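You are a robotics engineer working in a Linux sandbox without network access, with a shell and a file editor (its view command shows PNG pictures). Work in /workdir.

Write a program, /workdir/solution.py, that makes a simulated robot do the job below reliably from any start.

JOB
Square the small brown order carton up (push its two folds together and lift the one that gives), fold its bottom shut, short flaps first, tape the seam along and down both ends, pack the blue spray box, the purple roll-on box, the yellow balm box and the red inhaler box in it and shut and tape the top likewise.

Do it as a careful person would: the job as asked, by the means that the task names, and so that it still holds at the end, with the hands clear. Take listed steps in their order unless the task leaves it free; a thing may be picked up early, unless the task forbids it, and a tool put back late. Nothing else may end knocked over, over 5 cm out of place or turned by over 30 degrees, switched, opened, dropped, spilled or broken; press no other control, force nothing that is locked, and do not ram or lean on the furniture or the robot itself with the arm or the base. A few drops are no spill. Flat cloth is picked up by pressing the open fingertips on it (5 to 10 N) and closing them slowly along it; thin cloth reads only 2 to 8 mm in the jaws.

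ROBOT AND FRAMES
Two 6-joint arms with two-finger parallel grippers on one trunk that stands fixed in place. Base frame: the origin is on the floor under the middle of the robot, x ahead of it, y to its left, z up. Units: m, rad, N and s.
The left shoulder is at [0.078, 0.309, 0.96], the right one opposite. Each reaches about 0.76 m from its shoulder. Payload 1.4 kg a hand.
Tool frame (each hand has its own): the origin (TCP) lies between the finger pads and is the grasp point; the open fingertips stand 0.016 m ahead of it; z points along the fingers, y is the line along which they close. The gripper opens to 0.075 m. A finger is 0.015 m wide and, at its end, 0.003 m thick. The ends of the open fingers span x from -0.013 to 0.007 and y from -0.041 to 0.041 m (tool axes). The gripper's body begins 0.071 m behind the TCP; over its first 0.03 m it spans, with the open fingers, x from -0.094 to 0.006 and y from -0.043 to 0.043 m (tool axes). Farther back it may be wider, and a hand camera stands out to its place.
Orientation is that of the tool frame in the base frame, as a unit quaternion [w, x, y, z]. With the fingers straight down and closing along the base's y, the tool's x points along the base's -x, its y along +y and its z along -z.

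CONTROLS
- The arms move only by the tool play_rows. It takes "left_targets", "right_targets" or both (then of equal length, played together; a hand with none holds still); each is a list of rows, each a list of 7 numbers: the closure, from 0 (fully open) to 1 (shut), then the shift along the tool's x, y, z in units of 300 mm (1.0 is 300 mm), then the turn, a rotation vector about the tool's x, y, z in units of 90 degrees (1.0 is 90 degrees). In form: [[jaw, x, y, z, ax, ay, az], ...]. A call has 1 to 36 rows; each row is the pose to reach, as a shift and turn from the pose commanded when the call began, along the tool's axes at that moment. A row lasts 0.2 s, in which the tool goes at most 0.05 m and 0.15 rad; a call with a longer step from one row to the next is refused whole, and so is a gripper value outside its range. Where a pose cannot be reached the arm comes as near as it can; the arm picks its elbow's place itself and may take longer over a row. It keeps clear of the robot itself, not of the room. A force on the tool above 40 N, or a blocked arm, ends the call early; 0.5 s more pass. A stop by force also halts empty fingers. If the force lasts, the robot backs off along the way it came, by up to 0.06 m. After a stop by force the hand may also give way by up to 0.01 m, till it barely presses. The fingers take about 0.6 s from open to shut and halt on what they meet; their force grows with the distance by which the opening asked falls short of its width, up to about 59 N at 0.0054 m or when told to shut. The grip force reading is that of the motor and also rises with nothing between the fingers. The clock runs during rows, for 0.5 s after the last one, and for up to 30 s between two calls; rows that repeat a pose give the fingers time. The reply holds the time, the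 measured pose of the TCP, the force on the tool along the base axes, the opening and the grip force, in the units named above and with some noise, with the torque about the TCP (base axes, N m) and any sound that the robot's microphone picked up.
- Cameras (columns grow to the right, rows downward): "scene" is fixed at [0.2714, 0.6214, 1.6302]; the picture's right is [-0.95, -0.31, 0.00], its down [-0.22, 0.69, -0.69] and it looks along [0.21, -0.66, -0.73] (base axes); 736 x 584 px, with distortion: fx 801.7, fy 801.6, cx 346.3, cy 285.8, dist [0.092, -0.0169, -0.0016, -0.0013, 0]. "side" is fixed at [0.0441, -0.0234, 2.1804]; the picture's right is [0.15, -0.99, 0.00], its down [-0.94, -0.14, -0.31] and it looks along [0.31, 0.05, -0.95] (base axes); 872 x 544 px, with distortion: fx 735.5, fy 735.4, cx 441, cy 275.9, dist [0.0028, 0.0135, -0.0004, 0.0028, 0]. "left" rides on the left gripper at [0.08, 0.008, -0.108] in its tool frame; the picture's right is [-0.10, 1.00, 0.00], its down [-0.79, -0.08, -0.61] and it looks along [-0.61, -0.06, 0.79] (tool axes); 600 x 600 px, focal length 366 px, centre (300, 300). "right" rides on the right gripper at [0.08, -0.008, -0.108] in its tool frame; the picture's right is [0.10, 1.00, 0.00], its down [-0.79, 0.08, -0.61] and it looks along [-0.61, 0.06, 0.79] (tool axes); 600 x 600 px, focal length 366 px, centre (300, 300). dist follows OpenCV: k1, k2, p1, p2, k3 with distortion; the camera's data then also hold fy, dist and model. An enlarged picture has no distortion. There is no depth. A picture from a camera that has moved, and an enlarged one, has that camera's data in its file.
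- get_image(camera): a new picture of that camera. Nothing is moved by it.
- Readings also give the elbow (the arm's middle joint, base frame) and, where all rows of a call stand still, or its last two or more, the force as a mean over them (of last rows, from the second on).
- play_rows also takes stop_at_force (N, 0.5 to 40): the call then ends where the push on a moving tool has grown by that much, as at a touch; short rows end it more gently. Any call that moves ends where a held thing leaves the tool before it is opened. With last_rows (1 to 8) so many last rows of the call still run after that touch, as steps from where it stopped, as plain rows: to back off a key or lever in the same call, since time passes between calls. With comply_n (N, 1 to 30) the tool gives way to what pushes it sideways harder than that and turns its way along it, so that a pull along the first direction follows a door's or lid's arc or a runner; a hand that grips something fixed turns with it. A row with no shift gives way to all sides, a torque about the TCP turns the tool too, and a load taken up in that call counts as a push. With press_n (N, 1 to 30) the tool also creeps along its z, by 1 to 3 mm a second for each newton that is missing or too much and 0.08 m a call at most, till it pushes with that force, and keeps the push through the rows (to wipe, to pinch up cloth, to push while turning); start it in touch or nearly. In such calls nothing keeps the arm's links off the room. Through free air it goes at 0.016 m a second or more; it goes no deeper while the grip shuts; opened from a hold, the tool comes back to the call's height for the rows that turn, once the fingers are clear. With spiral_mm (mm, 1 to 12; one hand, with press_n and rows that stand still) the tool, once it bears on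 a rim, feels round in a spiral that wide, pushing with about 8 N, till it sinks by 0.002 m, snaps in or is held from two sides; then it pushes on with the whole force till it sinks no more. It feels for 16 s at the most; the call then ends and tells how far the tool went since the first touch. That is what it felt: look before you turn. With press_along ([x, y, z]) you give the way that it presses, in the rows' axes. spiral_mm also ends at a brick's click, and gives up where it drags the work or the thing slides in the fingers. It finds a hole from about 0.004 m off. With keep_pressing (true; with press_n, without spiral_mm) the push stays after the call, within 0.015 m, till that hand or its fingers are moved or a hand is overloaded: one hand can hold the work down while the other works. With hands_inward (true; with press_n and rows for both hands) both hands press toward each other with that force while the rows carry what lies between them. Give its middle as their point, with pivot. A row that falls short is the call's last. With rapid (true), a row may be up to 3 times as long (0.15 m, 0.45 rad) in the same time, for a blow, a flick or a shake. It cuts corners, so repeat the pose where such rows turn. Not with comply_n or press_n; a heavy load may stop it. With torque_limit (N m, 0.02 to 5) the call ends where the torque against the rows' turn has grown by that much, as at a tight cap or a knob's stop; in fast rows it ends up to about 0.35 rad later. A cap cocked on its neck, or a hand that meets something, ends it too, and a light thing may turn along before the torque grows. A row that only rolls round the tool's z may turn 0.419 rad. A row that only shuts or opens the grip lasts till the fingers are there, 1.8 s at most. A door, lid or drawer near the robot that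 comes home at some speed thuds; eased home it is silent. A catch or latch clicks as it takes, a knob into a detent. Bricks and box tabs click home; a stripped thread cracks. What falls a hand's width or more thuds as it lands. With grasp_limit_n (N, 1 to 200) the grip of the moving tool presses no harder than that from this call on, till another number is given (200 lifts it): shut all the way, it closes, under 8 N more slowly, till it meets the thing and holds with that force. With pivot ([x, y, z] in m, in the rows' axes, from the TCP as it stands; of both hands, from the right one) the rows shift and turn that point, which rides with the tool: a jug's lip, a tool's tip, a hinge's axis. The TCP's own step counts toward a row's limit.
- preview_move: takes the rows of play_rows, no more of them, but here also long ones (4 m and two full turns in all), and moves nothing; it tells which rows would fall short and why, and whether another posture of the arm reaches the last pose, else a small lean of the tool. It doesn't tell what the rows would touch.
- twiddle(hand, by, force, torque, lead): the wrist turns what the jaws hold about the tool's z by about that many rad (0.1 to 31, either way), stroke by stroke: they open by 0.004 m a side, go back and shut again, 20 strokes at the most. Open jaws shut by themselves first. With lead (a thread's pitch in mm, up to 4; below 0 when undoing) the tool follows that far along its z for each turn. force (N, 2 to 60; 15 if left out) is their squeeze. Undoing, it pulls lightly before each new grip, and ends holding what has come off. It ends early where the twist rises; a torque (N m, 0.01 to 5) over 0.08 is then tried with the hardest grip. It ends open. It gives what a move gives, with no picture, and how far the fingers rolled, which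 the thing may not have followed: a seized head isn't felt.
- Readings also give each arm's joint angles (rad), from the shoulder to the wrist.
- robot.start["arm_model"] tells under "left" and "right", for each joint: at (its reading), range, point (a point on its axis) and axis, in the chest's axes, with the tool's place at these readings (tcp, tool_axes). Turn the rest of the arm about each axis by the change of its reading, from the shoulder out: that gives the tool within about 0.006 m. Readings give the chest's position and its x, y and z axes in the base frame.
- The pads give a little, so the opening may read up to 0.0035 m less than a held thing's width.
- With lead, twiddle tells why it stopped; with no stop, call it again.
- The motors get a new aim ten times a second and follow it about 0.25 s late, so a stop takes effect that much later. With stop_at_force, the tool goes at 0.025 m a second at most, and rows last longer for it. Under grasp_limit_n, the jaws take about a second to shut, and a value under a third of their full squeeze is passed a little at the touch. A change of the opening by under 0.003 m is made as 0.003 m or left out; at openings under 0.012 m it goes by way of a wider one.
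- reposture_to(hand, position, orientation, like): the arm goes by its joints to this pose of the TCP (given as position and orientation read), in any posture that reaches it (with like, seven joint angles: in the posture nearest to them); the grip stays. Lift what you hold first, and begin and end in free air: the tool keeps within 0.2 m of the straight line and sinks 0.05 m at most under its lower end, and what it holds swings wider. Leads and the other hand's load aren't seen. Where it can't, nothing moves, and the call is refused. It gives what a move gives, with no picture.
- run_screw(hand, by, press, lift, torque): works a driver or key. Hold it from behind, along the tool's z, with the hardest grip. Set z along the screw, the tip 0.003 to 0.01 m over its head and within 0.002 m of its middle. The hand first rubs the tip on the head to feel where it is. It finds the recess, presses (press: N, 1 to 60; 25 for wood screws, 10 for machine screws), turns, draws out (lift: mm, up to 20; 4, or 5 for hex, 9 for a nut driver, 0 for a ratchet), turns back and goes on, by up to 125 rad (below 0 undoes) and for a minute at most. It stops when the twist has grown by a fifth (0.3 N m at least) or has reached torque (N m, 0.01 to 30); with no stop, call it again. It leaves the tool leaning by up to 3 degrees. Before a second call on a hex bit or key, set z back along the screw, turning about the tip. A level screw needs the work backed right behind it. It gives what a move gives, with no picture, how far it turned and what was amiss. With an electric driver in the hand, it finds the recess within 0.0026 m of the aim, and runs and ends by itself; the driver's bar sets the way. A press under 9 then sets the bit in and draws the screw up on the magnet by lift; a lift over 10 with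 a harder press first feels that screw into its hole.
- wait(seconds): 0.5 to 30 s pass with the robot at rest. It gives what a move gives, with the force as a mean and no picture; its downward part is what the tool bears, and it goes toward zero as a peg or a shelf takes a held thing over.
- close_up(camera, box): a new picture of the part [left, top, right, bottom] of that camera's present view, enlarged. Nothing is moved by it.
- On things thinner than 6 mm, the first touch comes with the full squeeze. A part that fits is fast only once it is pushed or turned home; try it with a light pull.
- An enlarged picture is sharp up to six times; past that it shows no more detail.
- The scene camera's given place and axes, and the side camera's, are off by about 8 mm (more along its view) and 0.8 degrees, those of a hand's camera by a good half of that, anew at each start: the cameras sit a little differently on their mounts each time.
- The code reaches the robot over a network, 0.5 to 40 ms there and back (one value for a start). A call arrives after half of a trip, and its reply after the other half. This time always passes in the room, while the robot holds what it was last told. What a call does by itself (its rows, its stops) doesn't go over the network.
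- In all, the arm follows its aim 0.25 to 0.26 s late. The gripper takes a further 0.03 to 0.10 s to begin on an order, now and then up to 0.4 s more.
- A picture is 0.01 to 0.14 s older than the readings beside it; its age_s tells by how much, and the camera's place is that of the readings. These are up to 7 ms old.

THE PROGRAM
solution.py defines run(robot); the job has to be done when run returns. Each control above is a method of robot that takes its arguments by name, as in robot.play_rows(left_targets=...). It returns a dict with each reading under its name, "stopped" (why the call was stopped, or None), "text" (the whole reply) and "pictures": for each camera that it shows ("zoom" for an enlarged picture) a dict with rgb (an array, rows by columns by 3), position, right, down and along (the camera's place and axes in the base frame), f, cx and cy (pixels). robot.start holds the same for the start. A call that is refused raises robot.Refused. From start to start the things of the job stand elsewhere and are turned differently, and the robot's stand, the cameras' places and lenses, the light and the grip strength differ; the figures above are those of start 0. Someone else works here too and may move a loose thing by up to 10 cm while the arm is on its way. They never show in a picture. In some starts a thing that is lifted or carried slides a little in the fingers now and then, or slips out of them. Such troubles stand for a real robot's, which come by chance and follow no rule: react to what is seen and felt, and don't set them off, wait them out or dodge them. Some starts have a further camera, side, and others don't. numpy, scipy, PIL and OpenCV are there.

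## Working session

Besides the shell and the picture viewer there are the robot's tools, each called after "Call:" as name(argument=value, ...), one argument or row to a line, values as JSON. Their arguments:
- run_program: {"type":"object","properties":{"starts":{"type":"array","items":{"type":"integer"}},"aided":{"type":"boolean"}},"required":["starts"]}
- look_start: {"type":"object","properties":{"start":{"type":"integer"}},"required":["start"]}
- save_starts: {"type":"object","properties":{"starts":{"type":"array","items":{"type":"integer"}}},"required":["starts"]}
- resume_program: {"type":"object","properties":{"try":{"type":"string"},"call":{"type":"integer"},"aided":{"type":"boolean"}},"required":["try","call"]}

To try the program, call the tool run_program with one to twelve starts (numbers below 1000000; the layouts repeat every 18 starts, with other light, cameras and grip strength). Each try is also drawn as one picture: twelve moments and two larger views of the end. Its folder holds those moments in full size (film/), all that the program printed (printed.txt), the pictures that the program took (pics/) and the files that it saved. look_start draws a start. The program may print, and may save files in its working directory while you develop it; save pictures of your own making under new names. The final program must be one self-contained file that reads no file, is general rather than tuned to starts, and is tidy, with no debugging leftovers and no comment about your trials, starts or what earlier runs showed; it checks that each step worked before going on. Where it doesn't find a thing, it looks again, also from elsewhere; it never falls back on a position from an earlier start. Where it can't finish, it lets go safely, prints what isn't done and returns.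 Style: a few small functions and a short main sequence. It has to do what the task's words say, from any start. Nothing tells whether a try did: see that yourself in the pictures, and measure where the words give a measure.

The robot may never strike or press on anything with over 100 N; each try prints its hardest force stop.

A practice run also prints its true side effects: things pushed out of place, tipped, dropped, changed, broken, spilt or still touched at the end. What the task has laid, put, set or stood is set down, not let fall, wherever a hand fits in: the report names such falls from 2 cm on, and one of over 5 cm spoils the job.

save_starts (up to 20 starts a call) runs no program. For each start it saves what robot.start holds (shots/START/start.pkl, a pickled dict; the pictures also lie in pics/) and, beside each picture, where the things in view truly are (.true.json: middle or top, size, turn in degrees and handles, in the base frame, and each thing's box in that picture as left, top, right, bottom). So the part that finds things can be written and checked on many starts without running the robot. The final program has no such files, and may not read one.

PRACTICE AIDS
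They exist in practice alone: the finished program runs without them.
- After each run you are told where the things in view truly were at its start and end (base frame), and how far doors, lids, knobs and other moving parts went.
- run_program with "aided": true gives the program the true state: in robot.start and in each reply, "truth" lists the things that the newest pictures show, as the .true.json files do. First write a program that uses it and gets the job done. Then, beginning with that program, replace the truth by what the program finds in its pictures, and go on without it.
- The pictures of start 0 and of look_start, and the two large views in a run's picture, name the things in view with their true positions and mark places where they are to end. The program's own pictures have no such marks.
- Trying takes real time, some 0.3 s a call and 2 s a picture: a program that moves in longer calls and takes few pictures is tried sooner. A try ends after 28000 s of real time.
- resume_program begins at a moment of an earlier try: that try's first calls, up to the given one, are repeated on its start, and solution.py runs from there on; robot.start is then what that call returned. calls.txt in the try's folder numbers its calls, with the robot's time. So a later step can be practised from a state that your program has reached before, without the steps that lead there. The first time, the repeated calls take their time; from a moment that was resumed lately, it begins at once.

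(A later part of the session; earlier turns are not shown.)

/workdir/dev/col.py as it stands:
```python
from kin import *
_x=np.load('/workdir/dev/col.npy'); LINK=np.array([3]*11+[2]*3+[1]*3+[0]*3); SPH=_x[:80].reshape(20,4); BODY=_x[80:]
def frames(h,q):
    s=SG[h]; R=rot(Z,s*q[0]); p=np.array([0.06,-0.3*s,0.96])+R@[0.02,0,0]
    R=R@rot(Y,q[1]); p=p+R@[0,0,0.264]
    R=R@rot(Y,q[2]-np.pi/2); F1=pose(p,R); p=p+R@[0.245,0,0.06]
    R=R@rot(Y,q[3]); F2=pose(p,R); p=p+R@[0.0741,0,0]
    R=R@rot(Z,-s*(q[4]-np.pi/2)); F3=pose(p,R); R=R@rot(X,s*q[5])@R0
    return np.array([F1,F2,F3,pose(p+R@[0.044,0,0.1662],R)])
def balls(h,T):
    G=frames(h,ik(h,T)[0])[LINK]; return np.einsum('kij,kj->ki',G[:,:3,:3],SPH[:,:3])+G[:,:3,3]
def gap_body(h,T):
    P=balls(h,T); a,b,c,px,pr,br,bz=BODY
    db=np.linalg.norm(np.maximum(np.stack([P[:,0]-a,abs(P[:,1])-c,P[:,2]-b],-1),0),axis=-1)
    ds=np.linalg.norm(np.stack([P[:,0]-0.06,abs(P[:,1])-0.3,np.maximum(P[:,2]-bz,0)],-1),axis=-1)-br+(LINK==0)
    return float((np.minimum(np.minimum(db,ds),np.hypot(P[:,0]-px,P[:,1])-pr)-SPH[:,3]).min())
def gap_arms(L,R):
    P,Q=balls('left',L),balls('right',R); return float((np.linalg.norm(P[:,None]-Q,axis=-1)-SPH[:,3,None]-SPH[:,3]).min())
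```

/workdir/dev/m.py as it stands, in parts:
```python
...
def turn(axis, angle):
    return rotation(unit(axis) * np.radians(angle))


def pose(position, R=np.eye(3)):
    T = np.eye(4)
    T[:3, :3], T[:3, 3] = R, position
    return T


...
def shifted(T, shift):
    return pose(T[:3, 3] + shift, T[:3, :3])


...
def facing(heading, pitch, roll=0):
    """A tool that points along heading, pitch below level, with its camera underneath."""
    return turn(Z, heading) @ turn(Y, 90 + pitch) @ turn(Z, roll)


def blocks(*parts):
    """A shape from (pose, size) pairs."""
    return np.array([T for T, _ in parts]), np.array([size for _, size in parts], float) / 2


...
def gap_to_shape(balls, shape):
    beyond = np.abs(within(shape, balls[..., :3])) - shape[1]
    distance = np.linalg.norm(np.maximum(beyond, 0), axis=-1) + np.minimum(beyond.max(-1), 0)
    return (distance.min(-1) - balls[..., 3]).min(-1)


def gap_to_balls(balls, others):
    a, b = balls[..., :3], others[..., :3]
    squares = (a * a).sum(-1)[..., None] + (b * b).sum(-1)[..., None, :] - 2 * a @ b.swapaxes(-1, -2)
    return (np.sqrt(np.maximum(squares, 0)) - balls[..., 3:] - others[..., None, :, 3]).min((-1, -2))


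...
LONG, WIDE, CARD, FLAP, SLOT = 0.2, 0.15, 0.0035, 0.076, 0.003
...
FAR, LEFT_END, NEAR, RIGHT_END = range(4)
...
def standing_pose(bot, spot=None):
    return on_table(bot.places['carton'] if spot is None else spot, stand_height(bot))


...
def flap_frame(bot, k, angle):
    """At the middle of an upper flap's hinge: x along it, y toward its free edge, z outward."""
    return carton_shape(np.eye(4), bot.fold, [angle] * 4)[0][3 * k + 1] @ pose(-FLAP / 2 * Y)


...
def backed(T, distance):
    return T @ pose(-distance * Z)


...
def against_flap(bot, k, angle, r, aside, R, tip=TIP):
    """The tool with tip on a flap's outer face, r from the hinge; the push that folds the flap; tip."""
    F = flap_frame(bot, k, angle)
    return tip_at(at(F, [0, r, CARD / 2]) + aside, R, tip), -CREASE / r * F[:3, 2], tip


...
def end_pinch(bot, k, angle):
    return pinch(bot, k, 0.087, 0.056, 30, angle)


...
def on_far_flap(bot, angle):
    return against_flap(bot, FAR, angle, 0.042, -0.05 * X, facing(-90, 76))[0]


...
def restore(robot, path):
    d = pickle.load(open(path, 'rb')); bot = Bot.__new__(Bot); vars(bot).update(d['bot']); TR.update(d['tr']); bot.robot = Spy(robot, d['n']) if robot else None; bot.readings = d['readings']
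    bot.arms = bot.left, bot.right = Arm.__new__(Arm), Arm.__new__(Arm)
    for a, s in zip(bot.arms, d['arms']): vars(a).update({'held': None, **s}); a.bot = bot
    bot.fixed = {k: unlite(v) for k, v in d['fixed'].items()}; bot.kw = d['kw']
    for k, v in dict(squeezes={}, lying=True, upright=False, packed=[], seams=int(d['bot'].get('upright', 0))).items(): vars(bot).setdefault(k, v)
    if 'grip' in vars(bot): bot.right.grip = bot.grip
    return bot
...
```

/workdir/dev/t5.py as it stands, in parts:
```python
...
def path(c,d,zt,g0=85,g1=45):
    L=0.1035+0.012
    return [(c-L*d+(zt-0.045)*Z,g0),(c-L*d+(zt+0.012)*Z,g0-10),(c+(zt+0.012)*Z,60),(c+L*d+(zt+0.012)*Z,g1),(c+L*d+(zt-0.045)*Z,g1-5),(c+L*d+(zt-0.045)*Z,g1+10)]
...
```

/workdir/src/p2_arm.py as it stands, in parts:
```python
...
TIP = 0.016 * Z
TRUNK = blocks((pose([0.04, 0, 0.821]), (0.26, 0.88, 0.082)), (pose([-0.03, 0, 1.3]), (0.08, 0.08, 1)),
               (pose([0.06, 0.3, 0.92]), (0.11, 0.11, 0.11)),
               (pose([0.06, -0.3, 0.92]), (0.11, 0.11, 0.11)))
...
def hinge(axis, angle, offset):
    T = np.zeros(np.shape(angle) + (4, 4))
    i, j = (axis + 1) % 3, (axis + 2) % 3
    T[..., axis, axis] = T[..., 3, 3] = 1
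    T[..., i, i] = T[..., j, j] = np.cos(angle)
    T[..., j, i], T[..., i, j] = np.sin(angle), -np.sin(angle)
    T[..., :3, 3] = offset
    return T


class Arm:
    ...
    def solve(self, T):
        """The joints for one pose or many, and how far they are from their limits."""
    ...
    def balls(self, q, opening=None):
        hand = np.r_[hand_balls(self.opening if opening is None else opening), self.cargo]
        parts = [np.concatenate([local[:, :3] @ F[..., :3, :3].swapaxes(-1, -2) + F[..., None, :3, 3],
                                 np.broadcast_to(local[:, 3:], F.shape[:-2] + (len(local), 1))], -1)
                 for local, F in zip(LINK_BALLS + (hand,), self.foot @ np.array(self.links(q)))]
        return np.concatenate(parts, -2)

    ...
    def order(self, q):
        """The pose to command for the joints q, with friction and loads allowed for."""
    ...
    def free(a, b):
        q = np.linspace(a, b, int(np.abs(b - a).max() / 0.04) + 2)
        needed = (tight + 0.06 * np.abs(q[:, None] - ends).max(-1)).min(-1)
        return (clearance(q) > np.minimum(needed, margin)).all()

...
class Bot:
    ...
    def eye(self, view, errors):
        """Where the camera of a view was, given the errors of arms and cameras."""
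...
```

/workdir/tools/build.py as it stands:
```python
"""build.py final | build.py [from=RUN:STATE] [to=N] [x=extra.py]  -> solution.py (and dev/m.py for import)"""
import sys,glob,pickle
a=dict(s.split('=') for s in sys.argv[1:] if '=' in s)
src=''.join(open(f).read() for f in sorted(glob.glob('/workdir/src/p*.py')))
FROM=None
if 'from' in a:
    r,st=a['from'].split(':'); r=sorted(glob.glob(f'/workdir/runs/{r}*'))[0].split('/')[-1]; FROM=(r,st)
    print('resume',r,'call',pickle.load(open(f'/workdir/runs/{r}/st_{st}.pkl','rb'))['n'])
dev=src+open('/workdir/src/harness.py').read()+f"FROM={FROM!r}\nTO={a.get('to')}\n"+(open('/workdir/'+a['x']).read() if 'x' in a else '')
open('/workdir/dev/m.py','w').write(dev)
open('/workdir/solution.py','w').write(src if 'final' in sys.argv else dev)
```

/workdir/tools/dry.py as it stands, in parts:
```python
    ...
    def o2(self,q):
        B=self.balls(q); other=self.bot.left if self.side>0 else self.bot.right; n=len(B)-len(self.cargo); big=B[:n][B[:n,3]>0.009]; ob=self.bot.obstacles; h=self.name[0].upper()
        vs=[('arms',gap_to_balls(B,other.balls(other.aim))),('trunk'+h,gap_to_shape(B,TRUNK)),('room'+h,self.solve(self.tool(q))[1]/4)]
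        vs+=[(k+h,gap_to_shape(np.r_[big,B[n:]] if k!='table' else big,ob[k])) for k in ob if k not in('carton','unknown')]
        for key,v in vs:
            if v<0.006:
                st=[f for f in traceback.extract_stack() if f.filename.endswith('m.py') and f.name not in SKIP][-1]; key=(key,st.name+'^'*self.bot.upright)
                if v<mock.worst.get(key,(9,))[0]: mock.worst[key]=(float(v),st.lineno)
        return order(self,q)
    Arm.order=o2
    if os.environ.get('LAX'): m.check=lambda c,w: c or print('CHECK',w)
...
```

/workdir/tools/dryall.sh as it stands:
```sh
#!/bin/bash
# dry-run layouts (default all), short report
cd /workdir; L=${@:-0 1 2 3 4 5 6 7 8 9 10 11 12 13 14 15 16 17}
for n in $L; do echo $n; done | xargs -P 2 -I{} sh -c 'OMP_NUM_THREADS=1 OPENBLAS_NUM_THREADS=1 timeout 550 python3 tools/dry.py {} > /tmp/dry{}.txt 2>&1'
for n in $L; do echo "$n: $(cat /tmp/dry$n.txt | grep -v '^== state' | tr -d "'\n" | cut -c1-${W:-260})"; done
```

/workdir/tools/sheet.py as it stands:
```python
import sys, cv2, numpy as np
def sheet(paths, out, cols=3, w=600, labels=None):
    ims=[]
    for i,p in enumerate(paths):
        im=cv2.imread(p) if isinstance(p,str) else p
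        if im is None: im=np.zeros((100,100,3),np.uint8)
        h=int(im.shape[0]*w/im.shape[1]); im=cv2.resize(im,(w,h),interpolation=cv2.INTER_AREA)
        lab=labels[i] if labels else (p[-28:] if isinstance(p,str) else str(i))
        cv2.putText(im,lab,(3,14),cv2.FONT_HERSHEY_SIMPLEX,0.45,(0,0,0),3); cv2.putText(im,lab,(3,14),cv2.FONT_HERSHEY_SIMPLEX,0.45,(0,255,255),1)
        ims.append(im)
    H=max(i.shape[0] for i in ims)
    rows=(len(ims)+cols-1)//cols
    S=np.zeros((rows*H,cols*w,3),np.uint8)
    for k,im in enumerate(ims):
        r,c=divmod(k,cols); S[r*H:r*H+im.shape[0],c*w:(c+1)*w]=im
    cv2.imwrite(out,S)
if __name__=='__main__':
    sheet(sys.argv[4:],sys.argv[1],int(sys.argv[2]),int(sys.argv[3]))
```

```bash
cd /workdir && cat dev/solid.py; ls runs/097_start13/film; python3 tools/sheet.py v/a.png 2 760 $(ls runs/097_start13/pics/*41[0-3]* | grep -v json | head -4)
```

```text
from col import *
from scipy.spatial import ConvexHull
import itertools
def box(x,y,z): return np.array(list(itertools.product(x,y,z)),float)
def finger(s,op):
    P=np.array([[0.006,0,0.016],[-0.006,0,0.016],[0.006,0.003,0.016],[-0.006,0.003,0.016],[0.006,0,-0.07],[0.006,0.022,-0.055],[0.006,0.022,-0.07],[-0.094,0,-0.05],[-0.094,0.022,-0.055],[-0.094,0,-0.07],[-0.094,0.022,-0.07]]); P[:,1]=s*(P[:,1]+op/2); return P
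def cyl(c,ax,r,l):
    ax=np.asarray(ax,float); e1=unit(np.cross(ax,[0.3,0.5,0.7])); e2=np.cross(ax,e1); a=np.arange(8)*np.pi/4
    return np.array([np.asarray(c)+s*l/2*ax+r*(np.cos(t)*e1+np.sin(t)*e2) for s in (-1,1) for t in a])
def prep(P):
    h=ConvexHull(P); pts=[]
    for f in h.simplices:
        n=int(max(2,np.ceil(np.ptp(P[f],axis=0).max()/0.012)))
        pts+=[(i*P[f[0]]+j*P[f[1]]+(n-i-j)*P[f[2]])/n for i in range(n+1) for j in range(n+1-i)]
    pts=np.array(pts); _,k=np.unique((pts/0.008).round(),axis=0,return_index=True)
    return np.r_[P,pts[k]],np.unique(h.equations.round(5),axis=0)
_c={}
def parts(op):
    if op not in _c: _c[op]=[(3,*prep(finger(1,op))),(3,*prep(finger(-1,op))),(3,*prep(box((-0.094,0.006),(-0.045,0.045),(-0.1,-0.071)))),(3,*prep(cyl([-0.044,0,-0.135],Z,0.032,0.08))),(3,*prep(box((-0.02,0.097),(-0.015,0.015),(-0.125,-0.1)))),
        (2,*prep(cyl([0,0,0],X,0.034,0.08))),(1,*prep(cyl([0.074,0,0.065],Z,0.034,0.07))),(1,*prep(box((-0.03,0.08),(-0.035,0.035),(-0.03,0.06)))),(0,*prep(box((0,0.245),(-0.03,0.03),(0.03,0.09))))]
    return _c[op]
def solid(h,T,op=0.0):
    F=frames(h,ik(h,T)[0]); return [(P@F[l,:3,:3].T+F[l,:3,3],np.c_[E[:,:3]@F[l,:3,:3].T,E[:,3]-E[:,:3]@F[l,:3,:3].T@F[l,:3,3]]) for l,P,E in parts(op)]
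def body(P,T=np.eye(4)):
    P,E=prep(P); return [(P@T[:3,:3].T+T[:3,3],np.c_[E[:,:3]@T[:3,:3].T,E[:,3]-E[:,:3]@T[:3,:3].T@T[:3,3]])]
def dist(A,B):
    PA=np.concatenate([a[0] for a in A]); PB=np.concatenate([a[0] for a in B])
    return float(min(min((PA@E[:,:3].T+E[:,3]).max(1).min() for _,E in B),min((PB@E[:,:3].T+E[:,3]).max(1).min() for _,E in A)))
if __name__=='__main__':
    import pickle
    A=pickle.load(open('../runs/032_start3/arms.pkl','rb')); hit=[];free=[]
    for Q,b,t,j in A:
        if b and b[0]>1 and "other arm" in t.split(';')[0]:
            k=b[0]-1; d=[dist(*[solid(h,fk(h,Q[h][i]),0.075*(1-j)) for h in ('left','right')]) for i in (k,k-1)]; hit.append(d[0]); free.append(d[1])
    print(np.percentile(hit,[5,25,50,75,90,97]).round(3),np.percentile(free,[3,10,25,50,75]).round(3))
00_0s.png
01_33s.png
02_70s.png
03_113s.png
04_157s.png
05_236s.png
06_301s.png
07_425s.png
08_525s.png
09_702s.png
10_768s.png
11_851s.png
```

View /workdir/v/a.png

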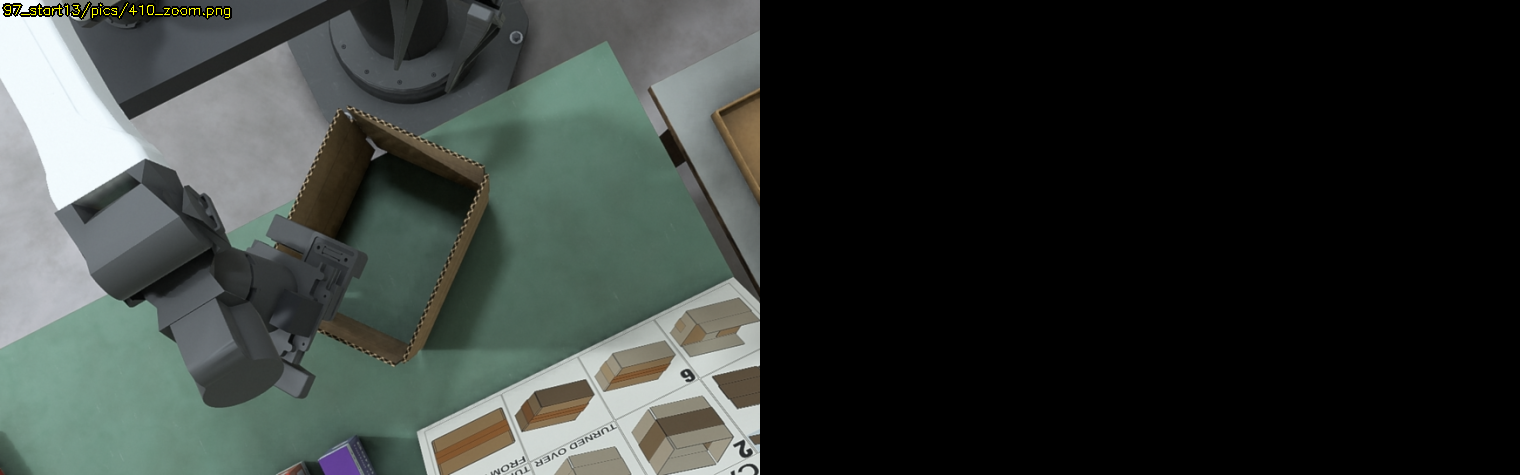

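```bash
cd /workdir && cat > /tmp/c.py <<'EOF'
import sys; sys.path.insert(0,'dev'); from m import *
bot=restore(None,'runs/097_start13/st_c429.pkl')
for a in bot.arms: a.foot=np.eye(4); a.cargo=a.cargo[:0]
A=pickle.load(open('runs/032_start3/arms.pkl','rb')); print(len(A), A[0][0]['left'][0], A[0][1:])
names=np.array(['up']*4+['fore']*7+['wr0','wr1','wr2']+['fl']*2+['motor']*2+['cam']*5+(['fin']*11+['body']*3)*2)
cats=['up','fore','wr0','wr1','wr2','fl','motor','cam','fin','body']
def G(Q,i,j):
    B=[a.balls(np.array(Q[a.name][i]) if len(Q[a.name][i])==6 else np.delete(Q[a.name][i],2),0.075*(1-j)) for a in bot.arms]
    D=np.linalg.norm(B[0][:,None,:3]-B[1][None,:,:3],axis=-1)-B[0][:,None,3]-B[1][None,:,3]
    M=np.array([[D[names==a][:,names==b].min() for b in cats] for a in cats]); return np.minimum(M,M.T)
hit=[];free=[]
for Q,b,t,j in A:
    if b and b[0]>1 and "other arm" in t.split(';')[0]:
        k=b[0]-1; hit.append(G(Q,k,j)); free+= [G(Q,i,j) for i in range(max(0,k-3),k)]
hit=np.array(hit); free=np.array(free); print(len(hit),cats); print((free.min(0)*1000).round(0).astype(int))
print('hit min gap',np.percentile(hit.min((1,2))*1000,[5,25,50,75,90,97,100]).round(0))
for h in sorted(hit,key=lambda h:-h.min())[:14]:
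    i,j=np.unravel_index(h.argmin(),h.shape); print(cats[i],cats[j],round(h.min()*1000),end='; ')
EOF
python3 /tmp/c.py
```

```text
1200 [ 0.311  0.245  1.681  0.607  1.905 -0.431] ([29, 30], 'left hand would fall short: row 29, 30 (row 29: the arm would meet the other arm; short by 0.011 m and 0.035 rad; another posture of the arm reaches the last pose)\nright hand would fall short: row 29, 30 (row 29: the arm would meet the other arm; short by 0.004 m and 0.035 rad; another posture of the arm reaches the last pose)', 0.0)
338 ['up', 'fore', 'wr0', 'wr1', 'wr2', 'fl', 'motor', 'cam', 'fin', 'body']
[[226  56  46  33   2  31  56 124 115  90]
 [ 56  18   8  19  -4  -9  25  12  32  20]
 [ 46   8  26  13   3  -2  20  -2  16  11]
 [ 33  19  13  16  -7  -2  15 -10  -5   7]
 [  2  -4   3  -7 -16 -21 -10 -18 -28 -17]
 [ 31  -9  -2  -2 -21 -12 -12 -17  -9 -23]
 [ 56  25  20  15 -10 -12 -10 -27 -31 -36]
 [124  12  -2 -10 -18 -17 -27 -20 -19 -29]
 [115  32  16  -5 -28  -9 -31 -19 -21 -29]
 [ 90  20  11   7 -17 -23 -36 -29 -29 -31]]
hit min gap [-29. -20. -13.  -7.   2.  17.  66.]
fin fin 66; fore body 28; wr2 body 26; wr2 body 24; fin body 23; fore wr2 22; wr2 fin 20; wr2 body 19; wr2 fin 19; wr2 body 19; fl body 18; wr2 body 16; fl body 16; wr2 body 14; 
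```

```bash
cd /workdir && cat > /tmp/d.py <<'EOF'
import sys; sys.path.insert(0,'dev'); from m import *
bot=restore(None,'runs/097_start13/st_c429.pkl'); left,right=bot.arms; right.opening=0; left.opening=0.04
for spot in [(0.415,-0.17,128),(0.425,-0.179,130),(0.40,-0.185,130),(0.461,-0.183,128),(0.47,-0.16,125),(0.415,-0.2,133),(0.415,-0.15,122)]:
    K=standing_pose(bot,np.array(spot)); qr,_=right.solve(K@on_far_flap(bot,90)); row=[]
    for h in (195,188,180,172):
        def fork(angle): return against_flap(bot, NEAR, angle, 0.057, 0.066 * X, facing(h, np.interp(angle, (35, 90), (35, 52))), TIP - 0.02 * Y)[0]
        ready=shifted(fork(35),[0,0.015,0.015]); q,room=left.solve(K@np.array([shifted(ready,[0.05,0,0.03]),ready,fork(50),fork(70),fork(90)]))
        B=left.balls(q); R=right.balls(qr)
        row.append('h%d links %3.0f all %3.0f room %.2f trunk %3.0f'%(h,1000*gap_to_balls(B[:,:16],R).min(),1000*gap_to_balls(B,R).min(),room.min(),1000*gap_to_shape(B,TRUNK).min()))
    print(spot,' | '.join(row))
EOF
python3 /tmp/d.py; sed -n 125,222p src/p8_tape.py
```

```text
(0.415, -0.17, 128) h195 links  49 all  48 room 0.80 trunk  46 | h188 links  52 all  43 room 0.81 trunk  46 | h180 links  54 all  36 room 0.80 trunk  46 | h172 links  54 all  28 room 0.76 trunk  45
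(0.425, -0.179, 130) h195 links  43 all  43 room 0.67 trunk  43 | h188 links  46 all  43 room 0.68 trunk  43 | h180 links  49 all  36 room 0.68 trunk  43 | h172 links  50 all  28 room 0.65 trunk  42
(0.4, -0.185, 130) h195 links  46 all  46 room 0.74 trunk  45 | h188 links  48 all  43 room 0.76 trunk  45 | h180 links  50 all  36 room 0.76 trunk  45 | h172 links  51 all  28 room 0.74 trunk  44
(0.461, -0.183, 128) h195 links  40 all  40 room 0.46 trunk  36 | h188 links  43 all  43 room 0.47 trunk  36 | h180 links  47 all  36 room 0.45 trunk  35 | h172 links  49 all  28 room 0.40 trunk  33
(0.47, -0.16, 125) h195 links  48 all  48 room 0.58 trunk  39 | h188 links  52 all  43 room 0.57 trunk  39 | h180 links  55 all  36 room 0.53 trunk  37 | h172 links  56 all  28 room 0.47 trunk  35
(0.415, -0.2, 133) h195 links  36 all  36 room 0.52 trunk  40 | h188 links  39 all  39 room 0.55 trunk  40 | h180 links  41 all  36 room 0.57 trunk  40 | h172 links  43 all  28 room 0.55 trunk  39
(0.415, -0.15, 122) h195 links  62 all  48 room 0.97 trunk  50 | h188 links  64 all  43 room 0.96 trunk  50 | h180 links  63 all  36 room 0.92 trunk  49 | h172 links  57 all  28 room 0.86 trunk  47

    If it bears on the carton along an axis, its place along the others is corrected.
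    """
    pushes = {bot.right: (K[:3, :3] @ force, at(inverse(bot.right.grip), ROLLER))}
    if counter is not None:
        pushes[bot.left] = (K[:3, :3] @ counter, TIP)
    bot.move({arm: [K @ gun_pose(x, z, tilt) @ bot.right.grip] * (arm is bot.right) for arm in pushes}, pushes=pushes,
             **{'step': 0.005, 'angle': 2, **how})
    if bearing is not None:
        bot.right.settle(ignore=[K[:3, :3] @ bearing], rounds=2, tolerance=0.004)


def hold_far_flap(bot, K):
    """The left fingertips steady the carton beside the tape's way."""
    left = bot.left
    tools = [facing(heading, pitch, spin) for heading in (150, 142, 135, 128, 120)
             for pitch, spin in ((50, 0), (50, -60), (45, -90), (35, -90))]
    choices = list(itertools.product((0.01, 0.025, 0.04, 0.055, -0.02), (-0.052, -0.06), [R for R in tools if takes_hold(-R[2])]))
    holds = [K @ tip_at([x, y, TOP + CARD / 2], R, meeting_point(-R[2])) for x, y, R in choices]
    costs = [0.03 * abs(x) + 0.1 * abs(y) + 0.005 * R[2, 2] for x, y, R in choices]
    way_on = [K @ gun_pose(*place) for place in ((0, CREST, 78), (0.085, CREST, 42), (END, TOP, 40), (END, TAPE_END, 38))]
    with supposing(bot, gun=joined([gun_bulk(G) for G in way_on])):
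        above, hold = left.choose([[shifted(T, 0.025 * Z), T] for T in holds], costs, ignore=('carton',), opening=0)
    left.travel(above, 0)
    left.move(shifted(hold, 0.008 * Z), step=0.008)
    left.settle(rounds=2)
    left.press(-12 * Z, hold, step=0.004)


def lay_tape(bot):
    """Runs the roller up one end, along the seam and down the other end, and pulls the tape off."""
    left, right = bot.arms
    right.travel(standing_pose(bot) @ gun_pose(-END - 0.035, CREST + 0.02, 83) @ bot.right.grip)
    track_carton(bot, left, loose=3)
    K = standing_pose(bot)
    gauge_gun(bot)
    roll(bot, K, -END - 0.012, TAPE_END, 83, 0 * X, step=0.012)
    right.settle()
    roll(bot, K, -END, TAPE_END, 83, [7, 0, 0], X, [-3.5, 0, -14])
    roll(bot, K, -END, TOP - 0.01, 83, [7, 0, 1.5], X)
    roll(bot, K, -END, TOP, 83, [2, 0, 1.5], None, [-1, 0, -12])
    roll(bot, K, -END + 0.004, CREST - 0.002, 83, [1.5, 0, 0])
    roll(bot, K, -0.095, CREST, 81, [1.5, 0, -3], Z)
    for x, tilt in ((-0.088, 80), (-0.05, 79), (-0.01, 78)):
        roll(bot, K, x, CREST, tilt, [1.5, 0, -10], Z)
    left.press(0 * Z)
    left.move_by(K[:3, :3] @ [0.03, 0, 0.03], step=0.01)
    hold_far_flap(bot, K)
    for x, tilt in ((0.025, 65), (0.06, 51), (0.088, 40)):
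        roll(bot, K, x, CREST, tilt, [1.5, 0, -10], Z)
    roll(bot, K, 0.096, CREST, 38, [1.5, 0, -3], Z)
    roll(bot, K, END, CREST - 0.003, 37, [1.5, 0, -1])
    roll(bot, K, END, TOP - 0.008, 37, [-1, 0, -1.5], X)
    roll(bot, K, END, TOP - 0.012, 37, [-6, 0, -1.5], None, [3.5, 0, -14])
    roll(bot, K, END, TAPE_END, 36, [-6, 0, -1.5])
    roll(bot, K, END, TAPE_END, 36, 0 * X, None, [0, 0, -12])
    roll(bot, K, END + 0.04, TAPE_END, 42, 0 * X)
    left.press(0 * Z)
    bot.move({arm: [arm.raised(arm.goal, 0.06)] for arm in bot.arms}, step=0.012)
    rest(left)


def tape_contrast(view, T):
    """How much stronger the colour is at a frame on the carton than beside it, if the view shows that."""
    points = at(T, np.array(list(itertools.product((-0.004, 0, 0.004), (-0.05, -0.04, -0.01, 0, 0.01, 0.04, 0.05), [0]))))
    if not view.shows(points).all() or unit(view.place[:3, 3] - T[:3, 3]) @ T[:3, 2] < 0.25:
        return -1
    rgb = view.sample(view.rgb, view.project(points)).reshape(3, 7, 3)
    saturation = 1 - rgb.min(-1) / (rgb.max(-1) + 1)
    return np.median(saturation[:, 2:5]) - np.median(saturation[:, [0, 1, 5, 6]])


def check_tape(bot):
    """Makes sure that tape lies all along the seam and down both ends."""
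    patches = [pose([x, 0, TOP + CARD / 2]) for x in np.linspace(-0.088, 0.088, 7)]
    patches += [pose([side * (LONG / 2 + CARD), 0, TOP - drop], turn(Y, 90 * side)) for side in (-1, 1) for drop in (0.015, 0.035)]
    best, last = np.full(len(patches), -1.0), dict.fromkeys(bot.arms)
    for _ in range(3):
        for arm in bot.arms:
            heading = bot.places['carton'][2] + 90 - 90 * arm.side
            last[arm] = look_at(arm, at(standing_pose(bot), [-0.07 * arm.side, 0, TOP]), last[arm], distances=(0.22, 0.45),
                                slopes=(22, 55), headings=(heading - 50, heading + 50))
        views = list(last.values()) + bot.look_fixed(at(standing_pose(bot), TOP * Z), 0.25)
        check(accept_carton(bot, fit_carton(bot, bot.places['carton'], [90] * 4, views, 0.015, 2)), 'the flaps are not shut')
        best = np.max([best] + [[tape_contrast(view, standing_pose(bot) @ T) for T in patches] for view in views], 0)
        if best.min() > 0.08:
            return
    raise Trouble('the tape does not lie all along the seam and down both ends')


def shut_and_tape(bot):
    stand_up(bot)
    fold_flaps(bot)
    take_gun(bot)
    lay_tape(bot)
    lay_gun_down(bot, bot.places['gun'])
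    check_tape(bot)
    bot.seams += 1
```

```bash
cd /workdir && python3 - <<'EOF'
import sys; sys.path.insert(0,'tools'); from ed import *
sub('tools/dry.py',"        for key,v in vs:","        T=order(self,q); self.told=self.solve(T)[0]; C=self.balls(self.told)[:n]; D=other.balls(getattr(other,'told',other.aim))[:len(other.balls(other.aim))-len(other.cargo)]\n        vs+=[('links-40',min(gap_to_balls(C[:16],D),gap_to_balls(C,D[:16]))-0.04),('hands',gap_to_balls(C[16:],D[16:])+0.01)]\n        for key,v in vs:")
sub('tools/dry.py',"        return order(self,q)\n","        return T\n")
EOF
python3 tools/build.py >/dev/null; W=900 tools/dryall.sh 3 13 8 0
```

```text
3: t=1561 calls=645 links-40/lay_tape^:2278=-27 links-40/lay_tape:2278=-25 links-40/roll:2239=-21 links-40/roll^:2239=-15 links-40/hold_far_flap^:2256=-4 roomL/hover:1350=-1 hands/play:1365=-1 links-40/hold_far_flap:2256=1 trunkR/set_box_down^:1532=2 trunkR/let_go^:1525=2 links-40/true_up:1968=3 roomR/hover:1350=4 gunR/pick_gun^:2153=6 gunR/pick_gun:2153=6
13: t=1511 calls=619 links-40/lay_tape^:2278=-26 links-40/lay_tape:2278=-25 links-40/roll:2239=-21 links-40/roll^:2239=-14 links-40/hold_far_flap:2256=-1 links-40/hold_far_flap^:2256=-1 hands/play:1365=1 purpleR/pick_box:1505=1 roomR/set_box_down:1531=3 roomR/hover:1281=4 links-40/true_up:1968=4 yellowR/pick_box^:1497=6
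8: t=1571 calls=647 links-40/lay_tape^:2278=-26 links-40/lay_tape:2278=-26 links-40/roll:2239=-21 links-40/roll^:2239=-14 links-40/hover:1350=-12 links-40/approach:1856=-6 links-40/hold_far_flap^:2256=-5 links-40/hold_far_flap:2256=-4 links-40/true_up:1968=-2 hands/play:1365=-1 arms/hover:1350=-1 gunR/pick_gun:2153=-1 gunR/pick_gun^:2153=-1 redR/feel_table:1702=3 redR/push_folds:1723=3 trunkR/pick_gun:2160=6 trunkR/lay_gun_down^:2170=6 trunkR/let_go^:1525=6
0: t=1524 calls=626 links-40/lay_tape^:2278=-26 links-40/lay_tape:2278=-25 links-40/roll:2239=-21 links-40/roll^:2239=-14 leafletL/pick_box:1505=-1 links-40/hold_far_flap:2256=-1 links-40/hold_far_flap^:2256=-1 hands/play:1365=1 links-40/true_up:1968=4 gunR/pick_gun:2153=6 gunR/pick_gun^:2153=6
```

```bash
cd /workdir && cat > /tmp/d.py <<'EOF'
import sys; sys.path.insert(0,'dev'); from m import *
bot=restore(None,'runs/097_start13/st_c429.pkl'); left,right=bot.arms; right.opening=0; left.opening=0.04
for spot in [(0.425,-0.179,130),(0.461,-0.183,128)]:
  K=standing_pose(bot,np.array(spot))
  for lean,pitch,x in ((0,76,-0.05),(-12,76,-0.05),(-20,76,-0.05),(0,88,-0.05),(-12,85,-0.05),(0,76,-0.07),(-12,76,-0.065),(0,65,-0.05)):
    def ofl(angle): return against_flap(bot, FAR, angle, 0.042, x * X, turn(Y,lean)@facing(-90, pitch))[0]
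    qr,rr=right.solve(K@np.array([shifted(ofl(50),0.03*Z),ofl(68),ofl(90)])); row=[]
    for h,p0 in ((195,35),(190,28),(190,42)):
        def fork(angle): return against_flap(bot, NEAR, angle, 0.057, 0.066 * X, facing(h, np.interp(angle, (35, 90), (p0, 52))), TIP - 0.02 * Y)[0]
        ready=shifted(fork(35),[0,0.015,0.015]); q,room=left.solve(K@np.array([shifted(ready,[0.05,0,0.03]),ready,fork(50),fork(70),fork(90)]))
        B=left.balls(q); R=right.balls(qr[-1])
        row.append('h%d p%d %s all %3.0f'%(h,p0,(1000*gap_to_balls(B[:,:16],R)).astype(int),1000*gap_to_balls(B,R).min()))
    print(lean,pitch,x,'room %.2f'%rr.min(),' | '.join(row))
EOF
python3 /tmp/d.py
```

```text
0 76 -0.05 room 0.04 h195 p35 [93 53 58 49 42] all  43 | h190 p28 [120  81  79  61  44] all  45 | h190 p42 [80 37 47 46 44] all  38
-12 76 -0.05 room -0.28 h195 p35 [111  68  74  67  60] all  60 | h190 p28 [138  96  96  79  63] all  63 | h190 p42 [99 56 66 65 63] all  56
-20 76 -0.05 room -0.33 h195 p35 [128  79  83  75  67] all  63 | h190 p28 [153 106 104  88  71] all  70 | h190 p42 [115  67  76  75  71] all  61
0 88 -0.05 room -0.34 h195 p35 [91 39 39 29 18] all  18 | h190 p28 [115  66  60  41  21] all  22 | h190 p42 [78 28 30 25 21] all  22
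-12 85 -0.05 room -0.38 h195 p35 [128  72  65  51  36] all  31 | h190 p28 [150  95  84  64  41] all  38 | h190 p42 [116  61  58  50  41] all  24
0 76 -0.07 room -0.03 h195 p35 [101  62  67  60  52] all  53 | h190 p28 [128  90  89  72  56] all  56 | h190 p42 [90 48 58 56 56] all  48
-12 76 -0.065 room -0.28 h195 p35 [119  74  80  74  65] all  65 | h190 p28 [146 101 102  87  69] all  70 | h190 p42 [107  63  73  71  69] all  63
0 65 -0.05 room 0.40 h195 p35 [103  65  69  60  50] all  39 | h190 p28 [131  93  91  73  53] all  40 | h190 p42 [90 49 58 56 53] all  40
0 76 -0.05 room -0.17 h195 p35 [99 53 56 47 39] all  40 | h190 p28 [124  80  78  60  42] all  42 | h190 p42 [87 39 46 45 42] all  40
-12 76 -0.05 room -0.36 h195 p35 [127  76  76  65  54] all  52 | h190 p28 [149 100  96  78  58] all  59 | h190 p42 [118  66  69  64  58] all  46
-20 76 -0.05 room -0.49 h195 p35 [147  94  92  81  66] all  56 | h190 p28 [168 116 111  94  71] all  67 | h190 p42 [139  86  87  80  71] all  48
0 88 -0.05 room -0.58 h195 p35 [109  54  46  30  15] all  15 | h190 p28 [129  76  65  42  18] all  18 | h190 p42 [98 43 36 28 18] all   9
-12 85 -0.05 room -0.67 h195 p35 [129  76  70  57  42] all  34 | h190 p28 [150  97  89  69  46] all  46 | h190 p42 [121  66  63  55  46] all  26
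0 76 -0.07 room -0.24 h195 p35 [109  63  66  58  49] all  49 | h190 p28 [134  90  88  71  53] all  53 | h190 p42 [99 52 59 55 53] all  52
-12 76 -0.065 room -0.43 h195 p35 [140  88  86  75  61] all  53 | h190 p28 [162 110 105  87  66] all  64 | h190 p42 [132  79  79  73  66] all  45
0 65 -0.05 room 0.25 h195 p35 [108  67  71  62  52] all  39 | h190 p28 [134  94  92  74  54] all  40 | h190 p42 [95 52 60 58 54] all  40
```

```bash
cd /workdir && cat > /tmp/d.py <<'EOF'
import sys; sys.path.insert(0,'dev'); from m import *
bot=restore(None,'runs/097_start13/st_c429.pkl'); left,right=bot.arms; right.opening=0; left.opening=0.04
spots=[(0.415,-0.17,128),(0.425,-0.179,130),(0.40,-0.185,132),(0.461,-0.183,128),(0.47,-0.16,125),(0.38,-0.15,125)]
for hd,pitch,spin,x in [(-90,76,0,-0.05),(-90,70,0,-0.06),(-75,66,0,-0.055),(-60,62,0,-0.05),(-60,55,0,-0.05),(-90,64,35,-0.05),(-90,64,-35,-0.05),(-80,62,-35,-0.05),(-80,62,35,-0.05),(-80,62,60,-0.05),(-80,62,-60,-0.05),(-100,64,60,-0.06),(-100,64,-60,-0.06)]:
  out=[]
  for spot in spots:
    K=standing_pose(bot,np.array(spot))
    def ofl(angle): return against_flap(bot, FAR, angle, 0.042, x * X, facing(hd, pitch,spin))[0]
    qr,rr=right.solve(K@np.array([shifted(ofl(50),0.03*Z),shifted(ofl(68),0.03*Z),ofl(68),ofl(90)])); R=right.balls(qr)
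    def fork(angle): return against_flap(bot, NEAR, angle, 0.057, 0.066 * X, facing(195, np.interp(angle, (35, 90), (35, 52))), TIP - 0.02 * Y)[0]
    ready=shifted(fork(35),[0,0.015,0.015]); q,room=left.solve(K@np.array([shifted(ready,[0.05,0,0.03]),ready,fork(50),fork(70),fork(90)]+[end_pinch(bot,NEAR,a) for a in (0,35,68)]+[backed(end_pinch(bot,NEAR,0),0.055)]))
    B=left.balls(q); B0=left.balls(left.solve(K@end_pinch(bot,FAR,68))[0])
    near=min(gap_to_shape(R[-1],blocks((K@flap_frame(bot,NEAR,a)@pose(FLAP/2*Y),(LONG,FLAP,CARD)))) for a in (-6,0,10,20,35,50,70))
    far=gap_to_shape(R[2][R[2][:,3]>0.009],blocks((K@flap_frame(bot,FAR,68)@pose(FLAP/2*Y),(LONG,FLAP,CARD))))
    out.append([rr.min()*100,1000*min(gap_to_balls(B[:,:16],R[-1]).min(),gap_to_balls(B,R[-1][:16]).min()),1000*gap_to_balls(B,R[-1]).min(),1000*gap_to_balls(R[1:3],B0).min(),1000*near,1000*far])
  print(hd,pitch,spin,x,'room,links,all,pinchfar,near,far',np.min(out,0).round(0),np.array(out)[0].round(0))
EOF
python3 /tmp/d.py
```

```text
-90 76 0 -0.05 room,links,all,pinchfar,near,far [-26.  40.  40.  89.  10.  28.] [ 9. 49. 48. 97. 10. 28.]
-90 70 0 -0.06 room,links,all,pinchfar,near,far [ -7.  52.  51. 103.  -2.  25.] [ 27.  61.  51. 103.  -2.  25.]
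-75 66 0 -0.055 room,links,all,pinchfar,near,far [  3.  57.  50. 105. -10.  23.] [ 32.  65.  50. 105. -10.  23.]
-60 62 0 -0.05 room,links,all,pinchfar,near,far [  5.  65.  44. 104.  -6.  21.] [ 28.  74.  44. 104.  -6.  21.]
-60 55 0 -0.05 room,links,all,pinchfar,near,far [ 24.  75.  52. 108.  -3.  17.] [ 41.  83.  52. 108.  -3.  17.]
-90 64 35 -0.05 room,links,all,pinchfar,near,far [19. 67. 43. 70. -8. 19.] [46. 75. 43. 70. -8. 19.]
-90 64 -35 -0.05 room,links,all,pinchfar,near,far [36. 28. 11. 76. -8. 19.] [52. 31. 11. 76. -8. 19.]
-80 62 -35 -0.05 room,links,all,pinchfar,near,far [42. 37. 17. 74. -3. 17.] [52. 40. 17. 74. -3. 17.]
-80 62 35 -0.05 room,links,all,pinchfar,near,far [ 17.  71.  55.  93. -11.  18.] [ 44.  81.  55.  93. -11.  18.]
-80 62 60 -0.05 room,links,all,pinchfar,near,far [21. 82. 30. 64. -0. 15.] [45. 94. 30. 64. -0. 15.]
-80 62 -60 -0.05 room,links,all,pinchfar,near,far [32. 29. -5. 51. -1. 15.] [42. 31. -5. 51. -1. 15.]
-100 64 60 -0.06 room,links,all,pinchfar,near,far [33. 70. -5. 44.  2. 16.] [53. 70. -5. 44.  2. 16.]
-100 64 -60 -0.06 room,links,all,pinchfar,near,far [48. 14.  9. 58.  5. 17.] [58. 18.  9. 58.  5. 17.]
```

```bash
cd /workdir && sed -i 's/^for hd,pitch,spin,x in .*/for hd,pitch,spin,x in [(h,p,s,x) for h in (-65,-50,-40) for p in (60,54) for s in (0,-20) for x in (-0.055,)]+[(-50,60,20,-0.055),(-65,60,-40,-0.055),(-50,60,0,-0.065)]:/' /tmp/d.py && python3 /tmp/d.py
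```

```text
-65 60 0 -0.055 room,links,all,pinchfar,near,far [ 14.  69.  51. 111. -10.  20.] [ 36.  78.  51. 111. -10.  20.]
-65 60 -20 -0.055 room,links,all,pinchfar,near,far [26. 63. 32. 93.  9. 17.] [40. 68. 32. 93.  9. 17.]
-65 54 0 -0.055 room,links,all,pinchfar,near,far [ 32.  77.  54. 113.  -8.  16.] [ 48.  84.  54. 113.  -8.  16.]
-65 54 -20 -0.055 room,links,all,pinchfar,near,far [41. 71. 30. 94.  1. 14.] [52. 72. 30. 94.  1. 14.]
-50 60 0 -0.055 room,links,all,pinchfar,near,far [-16.  74.  53. 107.  15.  20.] [ 17.  84.  53. 107.  15.  20.]
-50 60 -20 -0.055 room,links,all,pinchfar,near,far [ 3. 72. 31. 96.  9. 18.] [22. 80. 31. 96.  9. 18.]
-50 54 0 -0.055 room,links,all,pinchfar,near,far [  3.  84.  56. 112.   9.  17.] [ 24.  95.  56. 112.   9.  17.]
-50 54 -20 -0.055 room,links,all,pinchfar,near,far [ 12.  82.  35. 100.   2.  14.] [ 29.  87.  35. 100.   2.  14.]
-40 60 0 -0.055 room,links,all,pinchfar,near,far [-29.  73.  53. 106.  17.  20.] [  1.  86.  53. 106.  17.  20.]
-40 60 -20 -0.055 room,links,all,pinchfar,near,far [-25.  75.  34.  96.  10.  18.] [ 7. 85. 34. 96. 10. 18.]
-40 54 0 -0.055 room,links,all,pinchfar,near,far [-29.  79.  57. 111.  11.  17.] [  5.  97.  57. 111.  11.  17.]
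-40 54 -20 -0.055 room,links,all,pinchfar,near,far [-15.  84.  41. 102.   3.  15.] [ 10.  92.  41. 102.   3.  15.]
-50 60 20 -0.055 room,links,all,pinchfar,near,far [-20.  75.  71. 114.  -4.  22.] [ 12.  89.  71. 119.  -4.  22.]
-65 60 -40 -0.055 room,links,all,pinchfar,near,far [33. 58. 12. 75.  2. 15.] [45. 58. 12. 75.  2. 15.]
-50 60 0 -0.065 room,links,all,pinchfar,near,far [-21.  78.  62. 117.  15.  20.] [ 14.  90.  62. 117.  15.  20.]
```

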